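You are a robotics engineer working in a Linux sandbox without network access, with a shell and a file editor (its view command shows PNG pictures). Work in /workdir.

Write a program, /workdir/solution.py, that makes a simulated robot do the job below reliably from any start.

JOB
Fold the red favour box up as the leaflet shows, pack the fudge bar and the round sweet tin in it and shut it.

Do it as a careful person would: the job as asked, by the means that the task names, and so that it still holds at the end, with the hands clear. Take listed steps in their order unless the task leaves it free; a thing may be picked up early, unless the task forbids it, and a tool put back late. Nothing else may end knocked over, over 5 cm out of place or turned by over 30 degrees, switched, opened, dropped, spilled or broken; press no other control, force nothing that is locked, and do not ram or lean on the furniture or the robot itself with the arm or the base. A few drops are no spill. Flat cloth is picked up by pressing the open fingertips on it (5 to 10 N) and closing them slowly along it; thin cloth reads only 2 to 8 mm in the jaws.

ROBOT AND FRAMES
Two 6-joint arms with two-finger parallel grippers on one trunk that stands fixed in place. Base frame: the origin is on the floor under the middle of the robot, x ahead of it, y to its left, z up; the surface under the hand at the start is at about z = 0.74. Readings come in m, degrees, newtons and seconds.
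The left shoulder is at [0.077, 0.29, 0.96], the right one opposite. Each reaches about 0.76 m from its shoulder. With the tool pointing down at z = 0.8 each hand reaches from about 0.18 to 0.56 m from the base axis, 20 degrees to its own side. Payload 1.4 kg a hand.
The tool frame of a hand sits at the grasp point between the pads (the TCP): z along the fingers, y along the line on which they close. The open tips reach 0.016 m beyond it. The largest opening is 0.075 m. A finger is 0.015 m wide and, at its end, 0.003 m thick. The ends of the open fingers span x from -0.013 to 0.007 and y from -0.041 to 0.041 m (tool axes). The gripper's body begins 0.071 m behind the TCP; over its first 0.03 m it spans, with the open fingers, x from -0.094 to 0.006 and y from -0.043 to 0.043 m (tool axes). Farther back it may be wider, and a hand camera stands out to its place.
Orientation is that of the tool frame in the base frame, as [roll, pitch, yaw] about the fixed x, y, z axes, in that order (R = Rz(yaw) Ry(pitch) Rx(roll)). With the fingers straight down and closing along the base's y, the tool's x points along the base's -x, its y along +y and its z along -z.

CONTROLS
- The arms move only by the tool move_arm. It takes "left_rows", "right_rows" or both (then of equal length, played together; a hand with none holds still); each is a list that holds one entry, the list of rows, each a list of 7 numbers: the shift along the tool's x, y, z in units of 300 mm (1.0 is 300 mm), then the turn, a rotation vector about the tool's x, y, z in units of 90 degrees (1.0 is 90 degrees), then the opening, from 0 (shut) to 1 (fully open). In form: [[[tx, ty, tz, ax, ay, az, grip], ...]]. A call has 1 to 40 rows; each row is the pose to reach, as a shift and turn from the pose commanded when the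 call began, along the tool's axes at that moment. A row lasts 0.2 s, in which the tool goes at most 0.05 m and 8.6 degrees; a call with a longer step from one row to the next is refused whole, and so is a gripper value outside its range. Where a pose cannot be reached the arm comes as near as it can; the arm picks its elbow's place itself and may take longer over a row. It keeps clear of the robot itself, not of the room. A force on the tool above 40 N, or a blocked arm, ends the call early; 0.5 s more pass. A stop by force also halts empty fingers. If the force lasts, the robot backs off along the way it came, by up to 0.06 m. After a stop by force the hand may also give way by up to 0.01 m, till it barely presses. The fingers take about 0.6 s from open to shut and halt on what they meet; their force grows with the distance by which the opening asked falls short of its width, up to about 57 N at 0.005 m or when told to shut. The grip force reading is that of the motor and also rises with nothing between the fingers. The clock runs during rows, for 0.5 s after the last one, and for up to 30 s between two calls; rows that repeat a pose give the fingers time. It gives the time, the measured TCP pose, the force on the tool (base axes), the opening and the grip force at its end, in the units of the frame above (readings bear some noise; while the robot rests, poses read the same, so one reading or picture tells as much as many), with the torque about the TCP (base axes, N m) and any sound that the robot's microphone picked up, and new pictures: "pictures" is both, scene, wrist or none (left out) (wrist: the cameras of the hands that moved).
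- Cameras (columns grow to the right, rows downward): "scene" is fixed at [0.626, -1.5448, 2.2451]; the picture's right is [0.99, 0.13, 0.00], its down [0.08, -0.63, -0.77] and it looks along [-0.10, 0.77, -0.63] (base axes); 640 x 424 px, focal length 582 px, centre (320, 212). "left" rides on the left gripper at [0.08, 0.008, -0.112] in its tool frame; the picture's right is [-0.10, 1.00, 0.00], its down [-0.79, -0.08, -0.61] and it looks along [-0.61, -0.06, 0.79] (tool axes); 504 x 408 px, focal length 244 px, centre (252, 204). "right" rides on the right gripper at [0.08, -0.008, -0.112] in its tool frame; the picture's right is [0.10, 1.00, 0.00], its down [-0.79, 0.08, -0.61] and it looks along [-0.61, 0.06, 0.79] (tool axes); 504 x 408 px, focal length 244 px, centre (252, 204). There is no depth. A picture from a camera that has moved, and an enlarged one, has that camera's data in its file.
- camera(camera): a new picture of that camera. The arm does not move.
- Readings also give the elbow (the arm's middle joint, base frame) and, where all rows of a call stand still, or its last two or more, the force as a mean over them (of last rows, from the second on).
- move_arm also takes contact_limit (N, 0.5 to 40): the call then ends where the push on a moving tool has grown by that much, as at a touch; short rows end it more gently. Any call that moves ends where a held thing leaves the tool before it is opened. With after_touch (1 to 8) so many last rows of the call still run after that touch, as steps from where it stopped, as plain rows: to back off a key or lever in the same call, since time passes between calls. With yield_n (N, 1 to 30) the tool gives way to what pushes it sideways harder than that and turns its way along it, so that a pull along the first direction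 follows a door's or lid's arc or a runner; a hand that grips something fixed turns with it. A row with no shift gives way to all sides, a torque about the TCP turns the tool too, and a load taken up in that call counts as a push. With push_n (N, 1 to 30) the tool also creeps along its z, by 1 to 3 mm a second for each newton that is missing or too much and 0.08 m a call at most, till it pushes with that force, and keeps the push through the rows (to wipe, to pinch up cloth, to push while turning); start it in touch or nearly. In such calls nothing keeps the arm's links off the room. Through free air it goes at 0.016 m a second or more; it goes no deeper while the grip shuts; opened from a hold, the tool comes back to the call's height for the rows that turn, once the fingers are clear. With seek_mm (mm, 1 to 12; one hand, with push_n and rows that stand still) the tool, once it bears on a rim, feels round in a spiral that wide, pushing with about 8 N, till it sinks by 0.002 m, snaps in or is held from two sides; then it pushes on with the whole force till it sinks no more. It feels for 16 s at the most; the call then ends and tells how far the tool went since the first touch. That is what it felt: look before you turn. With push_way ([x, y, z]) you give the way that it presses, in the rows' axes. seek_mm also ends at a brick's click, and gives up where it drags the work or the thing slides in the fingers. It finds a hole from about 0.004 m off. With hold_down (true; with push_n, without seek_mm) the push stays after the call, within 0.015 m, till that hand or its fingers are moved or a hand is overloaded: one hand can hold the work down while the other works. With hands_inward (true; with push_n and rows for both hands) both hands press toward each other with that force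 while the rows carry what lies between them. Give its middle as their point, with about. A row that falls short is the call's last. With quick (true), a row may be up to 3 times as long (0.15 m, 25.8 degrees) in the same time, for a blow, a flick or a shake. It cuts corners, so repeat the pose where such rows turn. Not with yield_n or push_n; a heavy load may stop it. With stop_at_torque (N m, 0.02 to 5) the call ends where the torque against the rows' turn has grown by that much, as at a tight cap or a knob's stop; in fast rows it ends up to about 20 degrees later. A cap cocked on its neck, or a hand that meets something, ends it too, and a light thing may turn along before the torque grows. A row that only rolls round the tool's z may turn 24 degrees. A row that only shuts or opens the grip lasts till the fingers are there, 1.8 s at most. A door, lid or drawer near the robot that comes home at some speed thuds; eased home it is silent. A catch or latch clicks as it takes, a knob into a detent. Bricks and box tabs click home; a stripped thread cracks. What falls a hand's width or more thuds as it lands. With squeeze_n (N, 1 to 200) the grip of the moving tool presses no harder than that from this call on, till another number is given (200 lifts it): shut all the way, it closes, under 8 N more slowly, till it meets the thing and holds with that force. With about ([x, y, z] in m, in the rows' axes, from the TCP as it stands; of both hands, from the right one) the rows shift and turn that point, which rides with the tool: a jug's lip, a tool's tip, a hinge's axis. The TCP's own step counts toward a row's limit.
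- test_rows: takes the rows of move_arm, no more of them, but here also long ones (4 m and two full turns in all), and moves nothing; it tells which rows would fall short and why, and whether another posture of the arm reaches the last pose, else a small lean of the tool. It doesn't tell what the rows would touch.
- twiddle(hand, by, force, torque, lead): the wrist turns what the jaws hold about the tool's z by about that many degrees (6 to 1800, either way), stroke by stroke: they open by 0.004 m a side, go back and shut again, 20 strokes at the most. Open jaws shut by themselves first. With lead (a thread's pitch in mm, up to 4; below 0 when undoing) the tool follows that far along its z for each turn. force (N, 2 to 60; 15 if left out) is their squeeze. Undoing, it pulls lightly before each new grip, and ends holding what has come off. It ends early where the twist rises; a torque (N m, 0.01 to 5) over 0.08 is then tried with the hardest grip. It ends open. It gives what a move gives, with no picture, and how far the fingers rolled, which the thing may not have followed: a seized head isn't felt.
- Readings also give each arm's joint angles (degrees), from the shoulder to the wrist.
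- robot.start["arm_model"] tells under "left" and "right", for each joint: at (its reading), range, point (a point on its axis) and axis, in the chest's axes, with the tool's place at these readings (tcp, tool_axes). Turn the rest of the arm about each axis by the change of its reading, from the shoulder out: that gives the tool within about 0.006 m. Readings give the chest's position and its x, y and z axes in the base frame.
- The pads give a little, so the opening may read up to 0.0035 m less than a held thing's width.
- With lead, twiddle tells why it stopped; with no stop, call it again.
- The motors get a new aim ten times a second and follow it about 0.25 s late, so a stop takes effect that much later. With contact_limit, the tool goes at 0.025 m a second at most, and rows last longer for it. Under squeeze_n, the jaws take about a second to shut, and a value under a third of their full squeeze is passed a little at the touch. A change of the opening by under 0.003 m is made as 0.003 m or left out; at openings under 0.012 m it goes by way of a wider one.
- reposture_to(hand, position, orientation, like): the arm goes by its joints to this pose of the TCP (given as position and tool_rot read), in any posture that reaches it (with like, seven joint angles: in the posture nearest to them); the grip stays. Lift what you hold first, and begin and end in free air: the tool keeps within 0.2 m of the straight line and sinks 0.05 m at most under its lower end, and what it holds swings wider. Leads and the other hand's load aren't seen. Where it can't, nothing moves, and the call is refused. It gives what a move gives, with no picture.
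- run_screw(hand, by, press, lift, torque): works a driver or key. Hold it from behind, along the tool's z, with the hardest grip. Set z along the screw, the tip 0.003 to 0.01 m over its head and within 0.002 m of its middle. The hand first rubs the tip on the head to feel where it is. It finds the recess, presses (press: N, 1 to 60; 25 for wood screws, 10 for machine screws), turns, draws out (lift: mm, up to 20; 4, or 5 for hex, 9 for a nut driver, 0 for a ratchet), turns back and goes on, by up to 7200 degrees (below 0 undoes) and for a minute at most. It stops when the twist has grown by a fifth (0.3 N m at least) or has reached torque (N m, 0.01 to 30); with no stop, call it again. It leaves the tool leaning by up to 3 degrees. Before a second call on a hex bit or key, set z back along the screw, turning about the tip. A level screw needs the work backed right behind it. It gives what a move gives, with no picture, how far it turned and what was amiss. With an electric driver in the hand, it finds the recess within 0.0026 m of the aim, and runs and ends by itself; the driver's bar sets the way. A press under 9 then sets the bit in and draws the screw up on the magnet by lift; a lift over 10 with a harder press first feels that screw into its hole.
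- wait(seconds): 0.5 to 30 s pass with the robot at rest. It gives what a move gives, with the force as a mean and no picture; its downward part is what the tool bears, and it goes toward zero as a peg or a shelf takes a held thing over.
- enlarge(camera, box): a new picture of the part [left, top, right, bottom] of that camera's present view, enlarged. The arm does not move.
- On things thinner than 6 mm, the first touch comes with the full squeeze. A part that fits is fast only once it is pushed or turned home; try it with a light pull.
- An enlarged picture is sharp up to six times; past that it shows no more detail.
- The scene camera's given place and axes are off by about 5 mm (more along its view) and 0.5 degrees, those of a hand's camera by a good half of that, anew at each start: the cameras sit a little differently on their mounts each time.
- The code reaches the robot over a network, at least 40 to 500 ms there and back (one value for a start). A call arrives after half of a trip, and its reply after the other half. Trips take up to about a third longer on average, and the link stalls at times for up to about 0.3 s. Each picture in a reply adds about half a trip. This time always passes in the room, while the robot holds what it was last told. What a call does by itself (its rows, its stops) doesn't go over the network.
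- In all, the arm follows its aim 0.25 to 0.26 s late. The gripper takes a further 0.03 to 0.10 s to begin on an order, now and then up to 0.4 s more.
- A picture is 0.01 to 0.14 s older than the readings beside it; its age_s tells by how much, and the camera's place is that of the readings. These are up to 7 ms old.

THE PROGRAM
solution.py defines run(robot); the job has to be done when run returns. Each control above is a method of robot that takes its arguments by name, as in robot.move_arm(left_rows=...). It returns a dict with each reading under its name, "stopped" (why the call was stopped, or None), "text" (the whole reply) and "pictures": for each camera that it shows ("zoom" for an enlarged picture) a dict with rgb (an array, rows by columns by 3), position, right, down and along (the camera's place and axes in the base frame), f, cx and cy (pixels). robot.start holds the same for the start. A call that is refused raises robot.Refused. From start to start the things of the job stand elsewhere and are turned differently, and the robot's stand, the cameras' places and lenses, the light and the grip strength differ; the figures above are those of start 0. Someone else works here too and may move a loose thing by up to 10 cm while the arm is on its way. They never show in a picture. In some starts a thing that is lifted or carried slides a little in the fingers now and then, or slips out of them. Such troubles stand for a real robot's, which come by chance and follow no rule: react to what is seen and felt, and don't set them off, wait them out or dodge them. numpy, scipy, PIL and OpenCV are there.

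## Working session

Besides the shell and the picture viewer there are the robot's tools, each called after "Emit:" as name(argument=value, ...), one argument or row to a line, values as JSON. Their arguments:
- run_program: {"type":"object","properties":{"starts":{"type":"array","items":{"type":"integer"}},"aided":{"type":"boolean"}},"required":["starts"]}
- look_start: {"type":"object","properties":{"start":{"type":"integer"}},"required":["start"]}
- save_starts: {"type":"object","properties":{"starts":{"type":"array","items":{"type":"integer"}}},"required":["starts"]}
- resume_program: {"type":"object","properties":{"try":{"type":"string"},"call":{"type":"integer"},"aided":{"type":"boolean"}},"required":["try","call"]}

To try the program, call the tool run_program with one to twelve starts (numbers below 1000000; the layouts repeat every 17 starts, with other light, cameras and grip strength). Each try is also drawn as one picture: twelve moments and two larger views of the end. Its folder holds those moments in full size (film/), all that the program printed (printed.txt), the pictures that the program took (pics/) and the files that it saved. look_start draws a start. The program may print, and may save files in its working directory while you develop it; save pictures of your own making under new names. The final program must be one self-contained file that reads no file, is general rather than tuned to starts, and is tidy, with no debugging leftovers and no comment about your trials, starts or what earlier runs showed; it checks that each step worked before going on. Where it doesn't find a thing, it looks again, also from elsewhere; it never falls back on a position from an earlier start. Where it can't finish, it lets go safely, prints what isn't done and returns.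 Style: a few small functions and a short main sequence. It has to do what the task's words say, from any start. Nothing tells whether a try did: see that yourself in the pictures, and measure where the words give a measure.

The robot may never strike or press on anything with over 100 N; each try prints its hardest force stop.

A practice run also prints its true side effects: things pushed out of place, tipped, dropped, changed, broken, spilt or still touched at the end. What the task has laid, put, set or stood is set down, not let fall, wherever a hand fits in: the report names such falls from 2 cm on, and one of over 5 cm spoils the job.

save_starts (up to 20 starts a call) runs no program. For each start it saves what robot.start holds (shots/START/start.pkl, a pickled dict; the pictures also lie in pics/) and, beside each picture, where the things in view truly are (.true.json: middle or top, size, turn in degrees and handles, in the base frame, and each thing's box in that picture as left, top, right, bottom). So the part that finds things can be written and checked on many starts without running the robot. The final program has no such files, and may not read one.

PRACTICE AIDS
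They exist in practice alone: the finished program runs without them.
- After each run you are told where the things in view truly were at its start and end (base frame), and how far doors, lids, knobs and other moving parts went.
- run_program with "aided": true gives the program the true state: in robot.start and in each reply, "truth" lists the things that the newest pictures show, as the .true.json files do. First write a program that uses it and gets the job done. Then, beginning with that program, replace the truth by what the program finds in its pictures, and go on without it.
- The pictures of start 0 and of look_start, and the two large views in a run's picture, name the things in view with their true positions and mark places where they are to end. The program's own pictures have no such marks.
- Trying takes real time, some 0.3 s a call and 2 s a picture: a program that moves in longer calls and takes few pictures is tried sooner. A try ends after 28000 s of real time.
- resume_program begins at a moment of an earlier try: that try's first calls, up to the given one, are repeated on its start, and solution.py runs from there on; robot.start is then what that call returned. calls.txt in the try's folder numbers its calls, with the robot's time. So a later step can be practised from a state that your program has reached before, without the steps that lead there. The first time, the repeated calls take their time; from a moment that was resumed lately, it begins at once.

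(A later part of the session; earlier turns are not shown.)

```bash
cd /workdir/dev; cat src/c_motion.py
```

```text
# ---------------------------------------------------------------- moving the arms

STIFFNESS = np.array([400, 400, 400, 22, 15, 15])
SLACK = np.array([0.05, 0.25, 0.2, 0.5, 0.55, 0.5])
BEAM = np.array([(-0.2, -0.49, 0.82), (0.15, 0.49, 0.93)])
JOINT_MARGIN = np.array([20, 20, 20, 20, 35, 15])
IMPOSSIBLE = 1e4
ATTITUDES = np.array([spin(Z, side) @ spin(Y, 180 - tilt) @ spin(Z, roll + side) for tilt in range(0, 100, 12)
                      for side in np.arange(0, 360, 360 / max(1, round(30 * sin(tilt)))) for roll in range(0, 360, 20)])


class Step(NamedTuple):
    """A pose for the tool, or several to choose from, with the force that a point of the tool is to exert there."""

    pose: np.ndarray
    jaws: float = 0
    force: np.ndarray = np.zeros(3)
    point: np.ndarray = TIP * Z
    panels: dict = None
    touching: bool = False
    holding: bool = False


def tips_at(place, attitudes=ATTITUDES):
    """Tool poses that have the fingertips' middle at this place."""
    return pose(place) @ attitudes @ pose(-TIP * Z)


def closing_along(axis, tolerance=0):
    """The attitudes in which the jaws close along this axis."""
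    if tolerance:
        return ATTITUDES[abs(ATTITUDES[:, :3, 1] @ axis) > cos(tolerance)]
    along = np.cross(axis, Z + 0.01 * X)
    return np.concatenate([hand_at((0, 0, 0), along, np.cross(way, along), (0, 0, 0)) @ spin(Y, np.arange(0, 360, 4))
                           for way in (axis, -axis)])


def distance_to_panel(name, T, points):
    points = apply(inv(T), points)
    return np.hypot(beside(name, points).clip(0), points[:, 2]) - CARD / 2


class Arm:
    """One arm. It takes true tool poses and allows for its errors, its joints' friction and their softness."""

    def __init__(self, rig, hand):
        self.rig, self.hand = rig, hand
        self.side = 1 if hand == "right" else -1
        self.jaws, self.has_box = self.width, False
        self.restart()

    def restart(self):
        self.command, self.aim = self.reading(), self.joints
        self.slack, self.preload = np.zeros(6), np.zeros(6)

    def synchronise(self):
        """Tell the robot the present pose outright, so that rows count from a known command."""
        self.rig.call("reposture_to", hand=self.hand, position=self.reading()[:3, 3].tolist(),
                      orientation=list(self.rig.readings[self.hand + "_tool_rot"]))
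        self.restart()

    def reading(self):
        readings = self.rig.readings
        turn = Rotation.from_euler("xyz", readings[self.hand + "_tool_rot"], degrees=True)
        return pose(readings[self.hand + "_position"], turn.as_rotvec(degrees=True))

    @property
    def other(self):
        return self.rig.right if self is self.rig.left else self.rig.left

    @property
    def width(self):
        return self.rig.readings[self.hand + "_gripper_width"]

    @property
    def joints(self):
        return joints_for(self.hand, self.reading())

    def links(self, joints):
        return self.rig.tracker.links(self.hand, joints)

    @property
    def tool(self):
        return self.links(self.joints)[-1]

    @property
    def goal(self):
        return self.links(self.aim)[-1]

    def solve(self, T):
        """The motor angles at which the tool is truly at T."""
        joints = joints_for(self.hand, T)
        for _ in range(4):
            offset = inv(self.links(joints)[..., -1, :, :]) @ link_poses(self.hand, joints)[..., -1, :, :]
            joints = joints_for(self.hand, T @ offset)
        return joints

    def move(self, *steps, pace=0.02, **options):
        """Go through these steps in straight lines."""
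        rows, before = [], self.goal
        for step in steps:
            start, end = self.solve(np.array([before, step.pose]))
            preload = np.degrees(joint_torques(link_poses(self.hand, end), apply(step.pose, step.point), step.force) / STIFFNESS)
            way = max(norm((step.pose - before)[:3, 3]), 0.003 * abs(end - start).max())
            for share in np.linspace(0, 1, 2 + int(way / pace))[1:]:
                rows.append((self.solve(blend(before, step.pose, share)), self.preload + share * (preload - self.preload),
                             self.jaws + share * (step.jaws - self.jaws)))
            before, self.preload, self.jaws = step.pose, preload, step.jaws
        self.follow(rows, **options)

    def trim(self):
        """Make up for what the joints fell short of their aim."""
        miss = self.aim - self.joints
        self.preload = self.preload + miss
        self.slack = np.clip(self.slack + 2 * miss, -SLACK, SLACK)
        self.follow([(self.aim, self.preload, self.jaws)])

    def follow(self, rows, **options):
        """Run rows of joint angles, joint preload and jaw width."""
        steps = [(self.command, 0)]
        for joints, preload, width in rows:
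            self.slack, self.aim = np.clip(self.slack + 4 * (joints - self.aim), -SLACK, SLACK), joints
            A, B = steps[-1][0], link_poses(self.hand, np.clip(joints + self.slack + preload, LOWEST, HIGHEST))[-1]
            parts = 1 + int(max(norm((B - A)[:3, 3]) / 0.048, norm(turn_of(inv(A) @ B)) / 8.3))
            steps += [(blend(A, B, (i + 1) / parts), width) for i in range(parts)]
        del steps[0]
        while steps:
            rows = [np.r_[D[:3, 3] / 0.3, turn_of(D) / 90, np.clip(width / JAWS, 0, 1)].tolist()
                    for T, width in steps[:40] for D in [inv(self.command) @ T]]
            reply = self.rig.call("move_arm", **{self.hand + "_rows": [rows]}, **options)
            lost = re.search(r"row (\d+).*left the tool", reply["text"])
            if lost:
                self.command, steps = self.reading(), steps[min(int(lost[1]), len(steps) - 1):]
            elif reply["stopped"] or "approached as far" in reply["text"]:
                self.restart()
                raise Failed(f"the {self.hand} hand was stopped on its way")
            else:
                self.command, steps = steps[len(rows) - 1][0], steps[len(rows):]

    def gaps(self, links, width, panels):
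        """How far each ball of this arm is from the card, and from the other arm, the robot's beam and the room."""
        big = BALL_RADIUS > 0.005
        others = hull(self.other.links(self.other.joints), self.other.width)[big]
        balls = hull(links, width).reshape(-1, 3)
        card = [distance_to_panel(name, T, balls) for name, T in (panels or self.rig.panels()).items()]
        hard = [(cdist(balls, others) - (BALL_RADIUS + BALL_BERTH)[big]).min(1) - np.resize(BALL_BERTH, len(balls)),
                norm(balls - balls.clip(*BEAM), axis=1), balls[:, 2] - TABLE, self.rig.room.gap(balls)]
        return np.reshape([np.min(card, 0), np.min(hard, 0)], (2, -1, len(BALL_RADIUS))) - BALL_RADIUS

    def strain(self, step):
        """The joint angles for each pose of a step, and its costs: in the joints, near card and near hard things."""
        poses = (pose(-0.003 * unit(step.force) * (not step.holding)) @ step.pose).reshape(-1, 4, 4)
        joints = joints_for(self.hand, poses)
        links = link_poses(self.hand, joints)
        give = np.degrees(joint_torques(links, apply(poses, step.point), step.force) / STIFFNESS)
        motors = joints + give - self.rig.tracker.state[ERRORS[self.hand]][6:12]
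        play = (np.minimum(motors - LOWEST, HIGHEST - motors) / JOINT_MARGIN).min(1)
        costs = np.zeros((3, len(joints)))
        costs[0] = np.where(play > 0, 60 * (1 - play).clip(0)**4 + (give**2).sum(1) / 30, IMPOSSIBLE)
        gaps = self.gaps(links[play > 0], max(step.jaws, CARD), step.panels)
        gaps[0] += step.touching * abs(BALL_SIDE) * BALL_MARGIN
        costs[1:, play > 0] = [[30], [300]] * ((BALL_MARGIN - gaps) / (BALL_MARGIN + 0.002)).max(2).clip(0)**4
        costs[1, play > 0] += 200 * (gaps[0].min(1) < -0.002)
        return joints, costs

    def plan(self, *steps):
        """These steps with one pose of each, chosen so that the arm is at ease all the way and turns little."""
        total, before, trail = np.zeros(1), self.aim[None], []
        for step in steps:
            joints, costs = self.strain(step)
            good = np.flatnonzero(costs.sum(0) < IMPOSSIBLE)
            turn = cdist(joints[good], before, "sqeuclidean") / (25 if trail else 150)**2
            ways = total + turn + turn**2 / 2
            if step.holding and trail:
                ways[good[:, None] != trail[-1][1]] = np.inf
            total, before = ways.min(1) + costs.sum(0)[good], joints[good]
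            if not (total < IMPOSSIBLE).any():
                raise Failed(f"the {self.hand} hand cannot reach its work")
            trail.append((step, good, ways.argmin(1)))
        best, chosen = total.argmin(), []
        for step, good, source in reversed(trail):
            chosen.insert(0, step._replace(pose=step.pose.reshape(-1, 4, 4)[good[best]]))
            best = source[best]
        return chosen

    def clearance(self, joints, width):
        """How far each ball is from anything, at each of these motor angles."""
        return self.gaps(self.links(joints), width, None).min(0)

    def sweep_of(self, joints, turns):
        """How far the fastest part of the arm goes for these turns of its joints."""
        a, b = (hull(link_poses(self.hand, joints + share * turns), 0) for share in (0, 0.01))
        return 100 * norm(b - a, axis=-1).max(-1)

    def line(self, a, b, spacing):
        return np.linspace(a, b, 2 + int(self.sweep_of((a + b) / 2, b - a) / spacing))[1:]

    def escape(self, joints, width):
        """Small steps that lead from these motor angles away from everything near."""
        way, turn = [joints], np.zeros(6)
        while len(way) < 16:
            turns = turn + RANDOM.normal(0, (0.3, 0.5, 0.7, 1.2, 1.2, 2), (80, 6))
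            turns *= 0.008 / self.sweep_of(way[-1], turns)[:, None]
            options = np.r_[way[-1:], np.clip(way[-1] + turns, LOWEST, HIGHEST)]
            room = self.clearance(options, width)
            best = np.exp(-room / 0.006).sum(1).argmin()
            if best == 0 or room[0].min() > 0.03:
                break
            turn = options[best] - way[-1]
            way.append(options[best])
        return way

    def route(self, a, b, width):
        """A short way through free air between two sets of motor angles."""
        least = min(0.025, self.clearance(np.array([a, b]), width).min() - 0.003)

        def near(joints):
            shift = RANDOM.normal((0, 0, 0.06), 0.07)
            return np.clip(joints_for(self.hand, pose(shift) @ link_poses(self.hand, joints)[-1]), LOWEST, HIGHEST)

        def through(stops, spacing):
            return np.concatenate([self.line(*ends, spacing) for ends in zip([a, *stops], [*stops, b])])

        for count in (1, 60, 600):
            ways = [[]] + [[near(a + RANDOM.random(6) * (b - a))] for _ in range(count)]
            ways += [[near(a), near(b)] for _ in range(count)]
            for stops in sorted(ways[:1] if count == 1 else ways, key=lambda stops: len(through(stops, 0.02))):
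                if all(self.clearance(through(stops, spacing), width).min() > least for spacing in (0.08, 0.015)):
                    return through(stops, 0.04)
        raise Failed(f"there is no free way for the {self.hand} hand")

    def travel(self, step):
        """Go to a step's pose through free air."""
        end = self.solve(step.pose)
        if (end < LOWEST - 1).any() or (end > HIGHEST + 1).any():
            raise Failed(f"the {self.hand} hand cannot reach its place")
        leave, arrive = self.escape(self.aim, self.jaws), self.escape(end, step.jaws)
        way = [(joints, self.jaws) for joints in leave[::-2][::-1]]
        way += [(joints, step.jaws) for joints in [*self.route(leave[-1], arrive[-1], step.jaws), *arrive[::-2], end]]
        self.jaws, self.preload = step.jaws, np.zeros(6)
        self.follow([(joints, self.preload, width) for joints, width in way])

    def begin(self, *steps):
        """Plan these steps, travel to the first and return the others."""
        first, *others = self.plan(*steps)
        self.travel(first)
        return others
```

```bash
cd /workdir/dev; cat src/d_room.py src/e_rig.py
```

```text
# ---------------------------------------------------------------- seeing the table and the goods

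SIZES = {"board": mm(140, 220, 9), "fudge bar": mm(90, 44, 19), "sweet tin": mm(54, 54, 20)}
SIDE_SHADE = {"board": 1, "fudge bar": 0.5, "sweet tin": -0.7}
CORNERS = np.array([(1, 1), (-1, 1), (-1, -1), (1, -1)]) / 2
LABEL = 0.46 * np.array([(cos(angle), sin(angle)) for angle in range(0, 360, 10)])


def level_grid(centre, reach, cell):
    steps = np.arange(-reach, reach, cell)
    return centre + np.stack(np.meshgrid(steps, steps, [0], indexing="ij"), -1)[:, :, 0]


CELL = 0.005
PLAN = level_grid((0.55, 0, TABLE), 0.85, CELL)


def cell_of(points):
    return tuple(np.moveaxis(((points - PLAN[0, 0]) / CELL + 0.5).clip(0, len(PLAN) - 1).astype(int), -1, 0)[:2])


def rectify(view, eye, image, grid):
    """The image's values at these points of the room; NaN where the view does not show them."""
    points = apply(inv(eye), grid)
    values = sample(image, view.project(points))
    values[~view.shows(points)] = np.nan
    return values


def log_colours(view, blur):
    return np.log(cv2.GaussianBlur(np.float32(view.rgb), (0, 0), blur) + 20)


def slopes(image):
    """An image's gradients, with all clear edges about equally strong."""
    slope = np.nan_to_num(np.gradient(image))
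    return slope / (norm(slope, axis=0) + 0.02)


def bright_rims(image):
    """A map that is positive on the bright side of edges and negative on their dark side."""
    return -sum(np.gradient(slope, axis=axis) for axis, slope in enumerate(slopes(image)))


def best_outline(name, rims, grid, sides=(0, 0), printed=0):
    """How well a thing fits maps of bright rims and of print at best, and the pose of its top there."""
    cell, fits = grid[1, 0, 0] - grid[0, 0, 0], []
    half = int(SIZES[name].max() / cell) + 5

    def sum_within(corners, image):
        outline = cv2.convexHull(np.int32(16 * (corners[:, ::-1] / cell + half)))
        return cv2.filter2D(image, -1, cv2.fillConvexPoly(np.zeros((2 * half + 1,) * 2), outline, 1, shift=4))

    for yaw in range(0, 180, 180 if name == "sweet tin" else 2):
        top = (LABEL if name == "sweet tin" else CORNERS) * SIZES[name][:2] @ spin(Z, -yaw)[:2, :2]
        length, area = cv2.arcLength(np.float32(top / cell), True), cv2.contourArea(np.float32(top / cell))
        score = (sum_within(top, (1 - SIDE_SHADE[name]) * rims / length + printed / area)
                 + sum_within(np.r_[top, top + sides], SIDE_SHADE[name] * rims / length))
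        fits.append((score.max(), pose(grid.reshape(-1, 3)[score.argmax()], yaw * Z)))
    return max(fits, key=lambda fit: fit[0])


class Room:
    """A plan of the table: where it is bare, where something pale stands on it or by it, and where the loose things lie."""

    def __init__(self):
        self.votes, self.things = np.zeros((4, *PLAN.shape[:2]), np.float32), {}
        self.to_edge = self.to_tall = np.ones(PLAN.shape[:2])

    def add(self, view, eye, box):
        """Count what a picture shows at each cell. The bare table is the smooth region round the flat blank."""
        rgb = log_colours(view, 1.5)
        smooth = (norm(np.gradient(rgb, axis=(0, 1)), axis=0).max(2) < 0.012) & ~view.red & np.isinf(view.cover)
        regions = ndimage.label(ndimage.binary_opening(smooth, iterations=2))[0]
        round_blank = apply(inv(eye) @ box, 1.1 * np.concatenate([points[cut] for points, _, cut in RIMS.values()]))
        counts = np.bincount(regions[view.index(view.project(round_blank))], minlength=regions.max() + 1)
        bare = (counts[regions] > 8) & (regions > 0)
        if bare.any():
            tint = rgb - np.median(rgb[bare], 0)
            pale = (np.ptp(tint, axis=2) < 0.25) & (tint.mean(2) > -0.3)
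            maps = np.ones_like(bare), ndimage.binary_dilation(bare, iterations=4), pale
            self.votes[:3] += np.nan_to_num([rectify(view, eye, image, PLAN) for image in maps])
            self.votes[3] += bright_rims(rectify(view, eye, rgb[..., 1] - rgb[..., 2], PLAN + SIZES["board"] * Z))

    def survey(self, panels):
        """Draw the plan from the pictures that have been counted."""
        seen, bare, pale, rims = self.votes
        blank = np.min([beside(name, apply(inv(T), PLAN)) for name, T in panels.items()], 0) < 0.015
        bare = blank | ndimage.binary_closing(blank | (bare > 0.3 * seen), iterations=3)
        score, self.things["board"] = best_outline("board", rims / (seen + 1), PLAN + SIZES["board"] * Z)
        if score < 0.25:
            raise Failed("the board with the goods is not to be seen")
        board = self.gap_to("board", PLAN) < 0.03
        patches = ndimage.label(ndimage.binary_opening(~bare & ~board & (pale > 0.5 * seen) & (PLAN[..., 0] > 0.28)))[0]
        tall = (patches > 0) & (np.bincount(patches.ravel())[patches] * CELL**2 > 0.012)
        self.to_edge, self.to_tall = (CELL * (ndimage.distance_transform_edt(free) - ndimage.distance_transform_edt(~free))
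                                      for free in (bare | board, ~tall))
        self.debug = score, bare, tall

    def gap_to(self, name, points):
        outside = abs(apply(inv(self.things[name]), points) + SIZES[name] * Z / 2) - SIZES[name] / 2
        return norm(outside.clip(0), axis=-1) + outside[..., :2].max(-1).clip(max=0) * (outside[..., 2] < 0)

    def locate(self, name, view, eye, centre, reach):
        """Find a thing within reach of this place, on the board or beside it."""
        grid, camera = level_grid(centre, reach, 0.0015), eye[:3, 3]
        sides = SIZES[name][2] * (camera - centre)[:2] / (camera[2] - TABLE)
        red, green, blue = np.moveaxis(rectify(view, eye, log_colours(view, 0.8), grid), 2, 0)
        shade, printed = (green - blue, 0.6) if name == "board" else (blue, norm(slopes(red), axis=0))
        score, top = best_outline(name, bright_rims(shade), grid, sides, printed)
        self.debug = score
        if score < 0.0:
            raise Failed(f"the {name} is not to be seen")
        on_board = name != "board" and self.gap_to("board", np.r_[top[:2, 3], TABLE + 0.001]) < 0
        level = TABLE + on_board * SIZES["board"][2] + SIZES[name][2]
        top[:3, 3] += (top[:3, 3] - camera) * (level - top[2, 3]) / (top[2, 3] - camera[2])
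        self.things[name] = top

    def gap(self, points):
        """How far these points are from what is on the table."""
        return np.min([self.to_tall[cell_of(points)] + 0.2 * (points[..., 2] - TABLE),
                       *(self.gap_to(name, points) for name in self.things)], 0)


# ---------------------------------------------------------------- the robot as a whole

SCENE_SIZE = np.array([640, 424])
SIGHT = np.array([0, -sin(15), cos(15)])


def camera_of(picture):
    axes = Rotation.from_matrix(np.stack([picture["right"], picture["down"], picture["along"]], 1))
    return pose(picture["position"], axes.as_rotvec(degrees=True))


def slot(crease):
    return ANGLES.start + CREASES.index(crease)


class Rig:
    """The robot with its two arms and what it knows of the box and the room."""

    def __init__(self, robot):
        self.robot, self.readings, self.clicks = robot, dict(robot.start), 0
        self.left, self.right = self.arms = Arm(self, "left"), Arm(self, "right")
        mounts = {camera: camera_of(picture) for camera, picture in robot.start["pictures"].items()}
        self.tracker = Tracker(mounts | {arm.hand: inv(arm.reading()) @ mounts[arm.hand] for arm in self.arms})
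        self.known, self.bent, self.trusted = dict.fromkeys(CREASES, 0), set(), set()
        self.room, self.scene_focal = Room(), robot.start["pictures"]["scene"]["f"]

    def call(self, control, **arguments):
        reply = getattr(self.robot, control)(**arguments)
        self.readings.update(reply)
        self.clicks += str(reply.get("heard")).count("click")
        return reply

    @property
    def box(self):
        return on_table(*self.tracker.state[SLIDE])

    def angle(self, crease):
        return self.tracker.state[slot(crease)]

    def panels(self, angles=None, moved=np.eye(4)):
        """The poses of the panels as they are, or as they would be with some creases at other angles."""
        return panel_poses(moved @ self.box, [(angles or {}).get(crease, self.angle(crease)) for crease in CREASES])

    def hinge(self, crease):
        """The crease's frame: x along it, y over the unfolded panel, z the way that it folds."""
        return self.panels()[PANELS[crease].parent] @ PANELS[crease].hinge

    def expect_box(self, T):
        self.tracker.state[SLIDE] = *T[:2, 3], turn_of(T)[2]

    def expect(self, angles):
        """Note that these creases are being bent and should come to rest near these angles."""
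        for crease, angle in angles.items():
            self.known.pop(crease, None)
            self.bent.add(crease)
            self.tracker.state[slot(crease)] = angle

    def view(self, camera, span=0.32):
        if camera == "scene":
            x, y, z = apply(inv(self.tracker.mounts[camera]) @ self.box, (0, 0.05, 0.06))
            corners = np.array([(x - span, y - 0.75 * span), (x + span, y + 0.75 * span)]) * self.scene_focal / z
            window = (corners + SCENE_SIZE / 2).clip(0, SCENE_SIZE)
            picture = self.call("enlarge", camera=camera, box=window.astype(int).ravel().tolist())["pictures"]["zoom"]
        else:
            picture = self.call("camera", camera=camera)["pictures"][camera]
        view = View(camera, picture, {arm.hand: (arm.joints, arm.width) for arm in self.arms})
        self.tracker.hide_robot(view)
        return view

    def look(self, span=0.32, ranges=((0.015, 5), (0.14, 45))):
        """Find the box and the angles of its creases anew, and return the views that bear them out."""
        views, tracker = [self.view(camera, span) for camera in ("scene", "left", "right")], self.tracker
        tracker.reset(SLIDE, (0.015, 0.015, 4))
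        tracker.reset(TILT, (0.0004, 0.2, 0.15), (TABLE + CARD / 2, 0, 0))
        for crease in CREASES:
            tracker.reset([slot(crease)], 1 if crease in self.known else 5, self.known.get(crease))
        for arm in self.arms:
            tracker.reset(JITTER[arm.hand], JITTER_SPREAD * (6 if arm.has_box or norm(arm.preload) > 2 else 1), 0)
        for far, turn in ranges:
            guess = tracker.search(views, tracker.state, SLIDE, (far, far, turn), far)
            for view in views[1:]:
                if view.camera not in self.trusted:
                    guess = tracker.search([view], guess, ERRORS[view.camera].start + np.arange(9, 12), 10, 0.06)
            for crease in sorted(self.bent, key=slot):
                guess = tracker.scan(views, guess, crease)
            state, doubt, due, found = tracker.fit(views, guess)
            if found.sum() > 0.5 * due.sum() + 20:
                fitting = [view for view, good in zip(views, found >= 0.4 * due) if good]
                tracker.state, tracker.doubt = (state, doubt) if fitting == views else tracker.fit(fitting, guess)[:2]
                self.trusted |= {view.camera for view, good in zip(views, found > 0.5 * due + 15) if good}
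                self.bent.clear()
                return fitting
        raise Failed("the box is not to be seen")


def watch(arm, place, target, roll=None):
    """Take the open hand to this place, with its camera on the target and, if given, its wrist at this roll."""
    poses = tips_at(place)
    sights = unit(apply(inv(poses @ arm.rig.tracker.mounts[arm.hand]), target))
    fit = sights @ SIGHT > cos(15)
    if roll is not None:
        fit &= abs(joints_for(arm.hand, poses)[:, 5] - roll) < 15
    arm.begin(Step(poses[fit], JAWS))


def stand_by(arm):
    """Take the hand out of the other's way, to where it sees the box."""
    box = arm.rig.box
    watch(arm, (0.3, box[1, 3] - 0.04 - 0.24 * arm.side, 0.98), apply(box, (0, 0.02, 0.04)))


def approach(arm, *steps):
    """Plan these steps, go to the first, look again, and return them all as they now lie."""
    rig, before = arm.rig, arm.rig.box
    steps = arm.plan(*steps)
    arm.travel(steps[0])
    rig.look()
    if norm(apply(rig.box, PANELS["floor"].outline) - apply(before, PANELS["floor"].outline), axis=1).max() > 0.012:
        raise Failed("the box has moved")
    return [step._replace(pose=rig.box @ inv(before) @ step.pose) for step in steps]


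def find_blank(rig):
    """Find the flat box, and learn each arm's errors from several views of it."""
    for arm in rig.arms:
        arm.synchronise()
    rig.expect_box(on_table(0.35, 0, 0))
    rig.look([rig.view(camera, 0.7) for camera in ("scene", "left", "right")], [(0.35, 180)])
    for arm in rig.arms:
        stand_by(arm)
    for arm in (rig.right, rig.left):
        for roll in (-55, 0, 55):
            middle = apply(rig.box, 0.04 * Y)
            place = middle + 0.13 * spin(Z, -roll)[:3, :3] @ unit((FOOT[arm.hand] - middle) * (1, 1, 0))
            watch(arm, np.maximum(place, (0.27, -1, TABLE + 0.14)), middle, roll)
            rig.look()
        stand_by(arm)
```

```bash
cd /workdir/dev; cat src/f_handling.py src/g_folding.py
```

```text
# ---------------------------------------------------------------- handling card

def rest_after(angle):
    """Where a crease comes to rest once it has been bent this far."""
    return 0.6 * (angle - 22)


def resistance(rig, crease, angle):
    """The torque that it takes to hold a crease at this angle."""
    corners = apply(inv(PANELS[crease].hinge), PANELS[crease].outline)
    length = np.ptp(corners[abs(corners[:, 1]) < 1e-4, 0])
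    return 4.5 * length * np.radians(np.clip(angle - rig.angle(crease) + 4, 0, 20))


def pushing(rig, panel, at, angles=None, push=0, off=0):
    """The shut fingertips on, or `off` mm from, a panel's outer face, at this place of the flat blank (mm)."""
    panels = rig.panels(angles)
    return Step(tips_at(apply(panels[panel], mm(*at, -1.4 - off))), force=push * panels[panel][:3, 2], panels=panels)


def clamping(rig, panel, at, angles=None, jaws=0, back=0):
    """The jaws round a panel, with the tips at this place of the flat blank (mm) or drawn back from it."""
    panels = rig.panels(angles)
    poses = panels[panel] @ tips_at(mm(*at, 0), closing_along(Z)) @ pose(-back * Z)
    return Step(poses, jaws, panels=panels, touching=True, holding=True)


def one_finger(place, toward, jaws, force, panels, tolerance=0):
    """One fingertip of the open jaws at this place and the other one in this direction."""
    attitudes = closing_along(toward, tolerance)
    poses = tips_at(place, attitudes) @ pose(np.outer(np.sign(attitudes[:, :3, 1] @ toward) * jaws / 2, Y))
    return Step(poses, jaws, force, panels=panels, touching=not tolerance)


def require(rig, crease, least):
    if rig.angle(crease) < least:
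        raise Failed(f"the {crease} is not folded far enough")


def settle(arm):
    """The front wall lies between the pads: move the box and the wall to match."""
    rig = arm.rig
    if not 0.001 < arm.width < 0.005:
        raise Failed(f"the {arm.hand} hand has not got the front wall")
    hinge = rig.hinge("front wall")
    tool = inv(hinge) @ arm.tool
    normal, along = tool[:3, 1] * np.sign(tool[1, 1]), tool[0, 3] * X
    shift = pose(along + (tool[:3, 3] - along) @ normal / normal[1] * Y, bearing(-normal[0], normal[1]) * Z)
    if "front wall" not in rig.known:
        rig.expect_box(hinge @ shift @ pose(-along) @ inv(hinge) @ rig.box)
        rig.tracker.state[slot("front wall")] = 90 + np.degrees(np.arcsin(normal[2]))
    arm.preload, arm.aim, arm.has_box = arm.preload + arm.aim - arm.joints, arm.joints, True


def bend_front(arm, *stops):
    """Turn the held front wall to each of these angles, pressing down with the force given for it."""
    rig, hinge = arm.rig, arm.rig.hinge("front wall")
    grasp = inv(hinge @ spin(X, rig.angle("front wall"))) @ arm.goal
    arm.move(*(Step(hinge @ spin(X, angle) @ grasp, force=-down * Z) for angle, down in stops))
    rig.tracker.state[slot("front wall")] = stops[-1][0]


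def let_go(arm):
    """Open the jaws and draw the hand back along its fingers."""
    if arm.has_box:
        tool, arm.has_box = arm.tool, False
        if "front wall" not in arm.rig.known:
            arm.rig.expect({"front wall": 72})
        arm.move(Step(tool), Step(tool, 0.04), Step(tool @ pose(-0.055 * Z), 0.04))


def hold(arm, angle=82):
    """Have this hand alone hold the box by its own end of the front wall, and that wall, if still free, at this angle."""
    rig = arm.rig
    if not arm.has_box:
        let_go(arm.other)
        stand_by(arm.other)
        rig.look()
        grip = clamping(rig, "front wall", (55 * arm.side, -98), jaws=0.04)
        cameras = bearing(*(grip.pose[:, :3, 0] @ grip.panels["front wall"][:3, :2] * (arm.side, 1)).T)
        grip = grip._replace(pose=grip.pose[abs(cameras - 62) < 7])
        above, grip = approach(arm, grip._replace(pose=grip.pose @ pose(-0.06 * Z)), grip)
        arm.move(above, grip, Step(grip.pose))
        settle(arm)
    bend_front(arm, (rig.known.get("front wall", angle), 12))


def carry(arm, place):
    """Slide the held box to this pose."""
    rig = arm.rig
    for _ in range(3):
        miss = inv(rig.box) @ place
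        if norm(miss[:3, 3]) < 0.012 and norm(turn_of(miss)) < 4:
            return
        grasp = inv(rig.box) @ arm.goal
        arm.move(*(Step(blend(rig.box, place, share) @ grasp) for share in (0, 0.33, 0.67, 1)), pace=0.015)
        rig.expect_box(place)
        settle(arm)
        bend_front(arm, (rig.angle("front wall"), 12))
        rig.look()
    raise Failed("the box does not follow the hand")


def sweep(arm, crease, at, far):
    """Fold a panel over to this angle with the shut fingertips, and let it spring back."""
    rig, start, rest = arm.rig, arm.rig.angle(crease), rest_after(far)
    lever = apply(inv(PANELS[crease].hinge), mm(*at, 0))[1]
    steps = [pushing(rig, crease, at, {crease: angle}, resistance(rig, crease, angle) / lever)
             for angle in np.linspace(start, far, 2 + int((far - start) / 22))]
    steps += [pushing(rig, crease, at, {crease: (far + rest) / 2}, off=3), pushing(rig, crease, at, {crease: rest}, off=10)]
    steps = approach(arm, pushing(rig, crease, at, off=15), *steps)
    rig.expect({crease: rest})
    arm.move(*steps)
    rig.look()


def twist(arm, crease, at, far):
    """Take a panel in the jaws and turn it about its crease to this angle, which spares the panel that bears it."""
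    rig, rest = arm.rig, rest_after(far) + 4
    angles = [*np.linspace(rig.angle(crease), far, 6), (far + rest) / 2, rest]
    steps = [clamping(rig, crease, at, jaws=0.04, back=back) for back in (0.05, 0)]
    steps += [clamping(rig, crease, at, {crease: angle}) for angle in angles]
    steps += [clamping(rig, crease, at, {crease: rest}, 0.03, back) for back in (0, 0.055)]
    steps = approach(arm, *steps)
    arm.move(*steps[:3])
    if not 0.001 < arm.width < 0.005:
        arm.move(*steps[1::-1])
        raise Failed(f"the {arm.hand} hand has not got the {crease}")
    rig.expect({crease: rest})
    arm.move(*steps[3:])
    rig.look()


def slip_under(arm, steps, skew, tilt):
    """Make these steps while the other hand tips the box about a line on its own side, skewed toward the lid."""
    holder, level = arm.other, arm.other.goal
    edge = 245 if arm.rig.angle(f"{holder.hand} outer wall") < 20 else 108
    pivot = arm.rig.box @ pose(mm(holder.side * edge, 60, 0), skew * Z)
    holder.move(Step(pose(0.002 * Z) @ pivot @ spin(Y, holder.side * tilt) @ inv(pivot) @ level))
    arm.move(*steps, pace=0.012)
    holder.move(Step(level), Step(level, 0, -12 * Z))


def pin(arm, *states):
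    """Press the floor down, keeping clear of the panels in each of these states."""
    poses = np.concatenate([tips_at(apply(arm.rig.box, mm(x * arm.side, y, 1.4))) for x in (80, 96) for y in (-25, -5)])
    steps = [Step(poses, 0, -10 * Z, panels=arm.rig.panels(angles), holding=True) for angles in states]
    down = arm.begin(Step(pose(0.035 * Z) @ poses), *steps)[0].pose
    arm.move(Step(down), Step(down, 0, -22 * Z))


# ---------------------------------------------------------------- the leaflet's steps

SLANT = unit(np.array([-32.0, 0, -33]))


def ratchet_front(arm):
    """One finger pins the floor by the front crease; the other drags the wall's rim up as the hand rolls."""
    def pinch(roll, width, jaws, down=0, above=0):
        pad = np.array([0.004, width / 2, TIP])
        hand = pose(mm(-60, -5, 1.4 + above), roll * X) @ hand_at((0, 0, 0), (-sin(15), 0, -cos(15)), X, pad)
        return Step(arm.rig.hinge("front wall") @ hand, jaws, -down * Z, pad - 0.0075 * Y * (roll < 0))

    approach(arm, pinch(-1.6, JAWS, JAWS, above=50))
    arm.move(pinch(-1.6, JAWS, JAWS, above=6))
    arm.trim()
    arm.move(pinch(-1.6, JAWS, JAWS), pinch(-1.6, JAWS, JAWS, 15))
    arm.move(pinch(-1.6, 0.069, 0.049, 15), squeeze_n=7)
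    arm.move(*[pinch(roll, arm.width, 0.049, 20) for roll in (0, 5, 25, 47)], squeeze_n=14)
    arm.move(pinch(47, JAWS, JAWS, 8), pinch(47, JAWS, JAWS), pinch(-1.6, JAWS, JAWS, above=50), squeeze_n=200)
    arm.rig.expect({"front wall": max(15, arm.rig.angle("front wall") + 7)})
    arm.rig.look()


def scoop_front(arm):
    """Get one finger under the lifted front wall and close the jaws on it."""
    def scoop(height, out, jaws, above=0):
        hand = pose(mm(0, out, above), -15 * X) @ hand_at(mm(-60, 0, height), (-sin(15), 0, -cos(15)), X)
        return Step(arm.rig.hinge("front wall") @ hand, jaws)

    arm.travel(scoop(14, 28, JAWS, 50))
    arm.move(scoop(14, 28, JAWS))
    arm.rig.expect({"front wall": 35})
    arm.move(scoop(14, 30, 0.045), scoop(33, 0, 0), scoop(33, 0, 0), scoop(33, 0, 0), pace=0.008)
    settle(arm)


def fold_front_wall(rig):
    arm = rig.left
    for _ in range(4):
        if rig.angle("front wall") < 19:
            ratchet_front(arm)
    require(rig, "front wall", 16)
    scoop_front(arm)
    bend_front(arm, (90, 3), (115, 5), (143, 12))
    rig.call("wait", seconds=2)
    bend_front(arm, (110, 0), (82, 0))
    settle(arm)
    rig.look()


def fold_back_wall(rig):
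    """The open left jaws take the far end of the tipped box between them and, with its floor pinned, carry it up and over."""
    def fork(angle, give=12, back=0):
        tuck = rig.panels({"back wall": angle, "lid": give})["tuck flap"]
        step = one_finger(apply(tuck, mm(-62, 285, 0)), tuck[:3, 2], JAWS, give / 7 * tuck[:3, 2],
                          rig.panels({"back wall": angle + 7, "lid": give}), 35)
        return step._replace(pose=step.pose @ pose(-back * Z))

    def low(x):
        return one_finger(apply(rig.box, mm(x, 285, 14)), Z, JAWS, 0 * Z, rig.panels({"back wall": 14}), 32)

    hold(rig.right)
    steps = approach(rig.left, low(-115), low(-62), *map(fork, (8, 22, 40, 58, 76, 94, 110, 126)),
                     fork(105, 4), fork(80, 0), fork(54, 0), fork(54, 0, 0.06))
    slip_under(rig.left, steps[:2], 28, 17)
    let_go(rig.right)
    pin(rig.right, *({"back wall": angle, "lid": 12} for angle in (100, 126)))
    rig.expect({"back wall": 60, "lid": 0})
    rig.left.move(*steps[2:-4])
    rig.call("wait", seconds=3)
    rig.left.move(*steps[-4:])
    rig.right.move(Step(rig.right.tool))
    rig.look()
    require(rig, "back wall", 48)


def fold_ears(arm, far, least):
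    for end, y, front in (("back", 102, 92), ("front", -92, 82)):
        ear = f"{arm.hand} {end} ear"
        if arm.rig.angle(ear) < least + 3:
            hold(arm.other, front)
            sweep(arm, ear, (155 * arm.side, y), far)
            require(arm.rig, ear, least)


def flap(arm, outer, top, inner):
    """The angles of the three creases of a side flap, and of the ears that it pushes in."""
    ears = {f"{arm.hand} {end} ear": 90 for end in ("front", "back") if outer > 70}
    return {f"{arm.hand} outer wall": outer, f"{arm.hand} wall top": top, f"{arm.hand} inner wall": inner} | ears


def raise_flap(arm):
    rig = arm.rig
    hold(arm.other, 75)
    steps = [Step(tips_at(apply(rig.box, mm(x * arm.side, 0, z))), panels=rig.panels(flap(arm, *angles)))
             for x, z, angles in ((268, 14, (0, 0, 0)), (192, 14, (30, 4, 3)), (188, 40, (34, 8, 7)))]
    steps += [pushing(rig, f"{arm.hand} inner wall", (x * arm.side, 0), flap(arm, *angles), push, off)
              for x, angles, push, off in ((200, (42, 6, 5), 1, 0), (203, (60, 7, 6), 1.5, 0), (205, (78, 8, 7), 2, 0),
                                           (205, (96, 10, 8), 2.5, 0), (205, (70, 3, 2), 0, 0), (205, (42, 0, 0), 0, 8))]
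    steps = approach(arm, *steps)
    slip_under(arm, steps[:2], 0, 13 if "front wall" in rig.known else 9)
    rig.expect(flap(arm, 45, 3, 2))
    arm.move(*steps[2:], pace=0.012)
    rig.look()
    require(rig, f"{arm.hand} outer wall", 28)


def prop_walls(rig):
    """Stand the front and the back wall upright, and keep them so with the fingers' slanted edges on their left ears."""
    def bar(angle, push=0, above=0, raised=11):
        """One edge on the back ear, with its wall at this angle, and the other this far up over the front ear."""
        place = apply(inv(rig.box) @ rig.panels({"back wall": angle})["left back ear"], mm(-132, 127.5, 0))
        radial = unit((place - mm(0, 66.5, 0)) * (0, 1, 1))
        force = (push > 0) * np.cross(X, radial) * resistance(rig, "back wall", angle) / 0.068 - push * radial
        hand = pose(place + above * Z, -raised * X) @ hand_at((0, 0, 0), (sin(50), 0, -cos(50)), X, mm(-30, -40.5, -11))
        return Step(rig.box @ hand, JAWS, rig.box[:3, :3] @ force, mm(-30, -37.5, -11))

    arm = rig.left
    hold(rig.right, 91)
    approach(arm, bar(rig.angle("back wall"), above=0.02))
    arm.trim()
    start = rig.angle("back wall")
    arm.move(bar(start, 0, 0.003), bar(start, 10), bar(start / 2 + 46, 12), bar(93, 14), bar(92, 15, raised=0),
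             bar(92, raised=0)._replace(force=-30 * Z, point=mm(-30, 0, -11)), pace=0.005)
    let_go(rig.right)
    rig.expect({"front wall": 89, "back wall": 90})
    rig.look()
    require(rig, "front wall", 83)
    require(rig, "back wall", 83)


def roll_flap(arm):
    """The leading finger rolls the inner wall over the ears while the other backs the outer wall; then the jaws nip both."""
    rig, inner, out = arm.rig, f"{arm.hand} inner wall", arm.side * arm.rig.box[:3, 0]
    now, steps = [rig.angle(crease) for crease in flap(arm, 0, 0, 0)], []
    for x, off, angles, jaws, inward, down, tolerance in (
            (216, 12, now, 0, 0, 0, 70), (214, 0, (58, 10, 8), 0.02, 2, 0, 60), (213, 0, (78, 20, 12), 0.06, 2, 1, 45),
            (212, 0, (91, 50, 12), JAWS, 2, 2, 30), (211, 0, (91, 76, 13), JAWS, 2, 3, 20),
            (212, 0, (91, 95, 25), JAWS, 1, 3, 0), (214, 0, (90, 95, 48), 0.058, 0, 3, 0)):
        panels = rig.panels(flap(arm, *np.maximum(angles, now)))
        place = apply(panels[inner], mm(x * arm.side, 0, -1.4 - off))
        steps.append(one_finger(place, out, jaws, -inward * out - down * Z, panels, tolerance))
    for x, z, angle, jaws, down in ((80, 18, 62, 0.034, 3), (100, 12, 90, 0.01, 0)):
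        place = apply(rig.box, mm(x * arm.side, 0, z))
        steps.append(one_finger(place, out, jaws, -down * Z, rig.panels(flap(arm, 90, 90, angle))))
    steps = approach(arm, *steps)
    nip = steps[-1].pose
    rig.expect(flap(arm, 90, 70, 108))
    arm.move(*steps, Step(nip), Step(nip), pace=0.012)
    nipped = arm.width
    arm.move(Step(nip, 0.04), Step(pose(0.06 * Z) @ nip, 0.04))
    if not 0.006 < nipped < 0.0105:
        raise Failed(f"the {inner} has not gone over the ears")


def seat_tabs(arm):
    """Stroke the double wall down in a light grip, which sinks its tabs, and press its top flat with the slanted edges."""
    rig, box = arm.rig, arm.rig.box
    attitudes = closing_along(box[:3, 0])
    grips = tips_at(apply(box, mm(104.7 * arm.side, -10, 42)), attitudes[attitudes[:, 2, 2] < -cos(40)])
    grip = arm.begin(Step(pose(0.04 * Z) @ grips, 0.04), Step(grips, 0.01, -10 * Z, touching=True, holding=True))[0].pose
    arm.move(Step(grip, 0.03), Step(grip), squeeze_n=7)
    arm.move(Step(grip, 0, -12 * Z), Step(grip, 0, -24 * Z), Step(pose(-0.005 * Z) @ grip, 0, -27 * Z))
    arm.move(Step(arm.tool), Step(arm.tool, 0.03), Step(pose(0.04 * Z) @ grip, 0.03), squeeze_n=200)
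    slants, edge = ATTITUDES[:, :3, :3] @ SLANT @ box[:3, :3], mm(-18, 0, 1)
    attitudes = ATTITUDES[(arm.side * slants[:, 0] > 0.5) & (abs(slants[:, 2] - 0.15) < 0.15)]
    tops = pose(apply(box, mm(101 * arm.side, 0, 68))) @ attitudes @ pose(-edge)
    above, top = approach(arm, Step(pose(0.02 * Z) @ tops), Step(tops, 0, -10 * Z, edge, touching=True, holding=True))
    arm.trim()
    arm.move(top._replace(force=-5 * Z), top, top._replace(force=-22 * Z))
    arm.move(Step(arm.tool), above)


def lock_side(arm):
    rig, clicks = arm.rig, arm.rig.clicks
    roll_flap(arm)
    rig.known |= flap(arm, 90, 90, 90) | {"front wall": 90, "back wall": 90}
    rig.bent.clear()
    for _ in range(3):
        seat_tabs(arm)
        if rig.clicks >= clicks + 2:
            return
    raise Failed(f"the {arm.hand} tabs have not clicked home")


def fold_wing(arm):
    rig, wing = arm.rig, f"{arm.hand} lid wing"
    hold(arm.other)
    if rig.angle(wing) < 30:
        twist(arm, wing, (130 * arm.side, 205), 98)
    sweep(arm, wing, (141 * arm.side, 195), 178)
    require(rig, wing, 80)


def fold_tuck(rig):
    hold(rig.left)
    twist(rig.right, "tuck flap", (72, 297), 108)
    require(rig, "tuck flap", 40)


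def closing_force(rig, place, torque, radial):
    """The force at this place that turns the lid with this torque and also pushes toward its hinge."""
    arm = (apply(inv(rig.box), place) - mm(0, 66.5, 65)) * (0, 1, 1)
    return rig.box[:3, :3] @ (np.cross(X, arm) * torque / (arm @ arm) - radial * unit(arm)) * (radial > 0)


def lower_lid(arm):
    """Bend the lid forward, so that it rests low enough for the jaws to span its tuck flap."""
    rig, at, tuck = arm.rig, (0, 277), arm.rig.angle("tuck flap")
    steps = [pushing(rig, "tuck flap", at, off=15)]
    for lid, give, radial in ((0, 3, 3), (12, 8, 4), (25, 6, 3), (35, 4, 2), (45, 4, 2), (54, 4, 2)):
        step = pushing(rig, "tuck flap", at, {"lid": max(lid, rig.angle("lid")), "tuck flap": tuck + give})
        steps.append(step._replace(force=closing_force(rig, apply(step.pose[0], TIP * Z), 0.35, radial)))
    steps += [pushing(rig, "tuck flap", at, {"lid": lid}, off=off) for lid, off in ((40, 0), (25, 3), (20, 15))]
    steps = approach(arm, *steps)
    rig.expect({"lid": 28})
    arm.move(*steps, pace=0.012)
    rig.look()
    require(rig, "lid", 15)


def brace(arm):
    """Stand the shut fingers on the table behind the box, with their flank against the top of the back wall."""
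    rig, back, fingers = arm.rig, arm.rig.box[:3, 1], BALL_SIDE != 0
    poses = tips_at(-CARD / 2 * Z)
    balls = apply(poses, BALL_CENTRE[fingers]) - np.outer(BALL_RADIUS[fingers], Y)
    flanks = balls[np.arange(len(poses)), (balls[..., 1] + (balls[..., 2] > 0.066)).argmin(1)]
    poses[:, :2, 3] += mm(10, 66) - flanks[:, :2]
    poses = rig.box @ poses[(flanks[:, 2] > 0.04) & (apply(poses, TIP * Z)[:, 1] > 0.076)]
    stand, = arm.plan(Step(poses, 0, -10 * Z, panels=rig.panels(moved=pose(-0.01 * back)), touching=True))
    *near, stand = approach(arm, *(stand._replace(pose=pose(out * back + up * Z) @ stand.pose, force=0 * Z)
                                   for out, up in ((0.02, 0.02), (0.008, 0.006), (0, 0.005), (0, 0))))
    arm.move(*near)
    arm.trim()
    arm.move(stand, stand._replace(force=-18 * Z))
    return near[0]


def shut_lid(rig):
    """One finger curls the tuck flap in while the other holds the lid's edge; they lead it into the box and press it home."""
    arm, tuck = rig.right, rig.angle("tuck flap")

    def cage(lid, tuck, radial, jaws, slope, off=0):
        panels = rig.panels({"lid": lid, "tuck flap": tuck})
        place = apply(panels["tuck flap"], mm(20, 292.7, -1.4 - off))
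        toward = rig.box[:3, :3] @ (0, cos(slope), sin(slope))
        return one_finger(place, toward, jaws, closing_force(rig, place, 0.2, radial), panels)

    def press(lid, tuck, down, jaws, slope, off=0):
        panels = rig.panels({"lid": lid, "tuck flap": tuck})
        toward = rig.box[:3, :3] @ (0, -cos(slope), -sin(slope))
        return one_finger(apply(panels["lid"], mm(20, 224, -1.4 - off)), toward, jaws, -down * Z, panels)

    if rig.angle("lid") < 20:
        lower_lid(arm)
    lid = rig.angle("lid")
    steps = [cage(*row) for row in ((lid, tuck, 0, 0.05, 35, 15), (lid, tuck, 1, 0.05, 35), (38, tuck + 8, 2, 0.05, 25),
                                    (41, 85, 6, 0.05, 25), (43, 105, 7, 0.042, 25), (45, 126, 8, 0.03, 25),
                                    (58, 126, 8, 0.032, 31), (73, 118, 8, 0.038, 37))]
    steps += [press(*row) for row in ((75, 101, 3, 0.045, 22), (78, 98, 3, 0.055, 5), (90, 90, 5, 0.06, 0),
                                      (90, 90, 14, 0.06, 0), (90, 90, 0, 0.06, 0), (90, 90, 0, 0.06, 0, 40))]
    steps = approach(arm, *steps)
    arm.move(*steps[:3], pace=0.008)
    rig.expect({"lid": 38, "tuck flap": tuck + 8})
    clear = brace(rig.left)
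    arm.move(*steps[3:5], pace=0.008)
    arm.trim()
    rig.expect({"lid": 90, "tuck flap": 90})
    arm.move(*steps[5:12], pace=0.008)
    arm.move(*steps[12:])
    rig.left.move(Step(rig.left.tool), clear)
```

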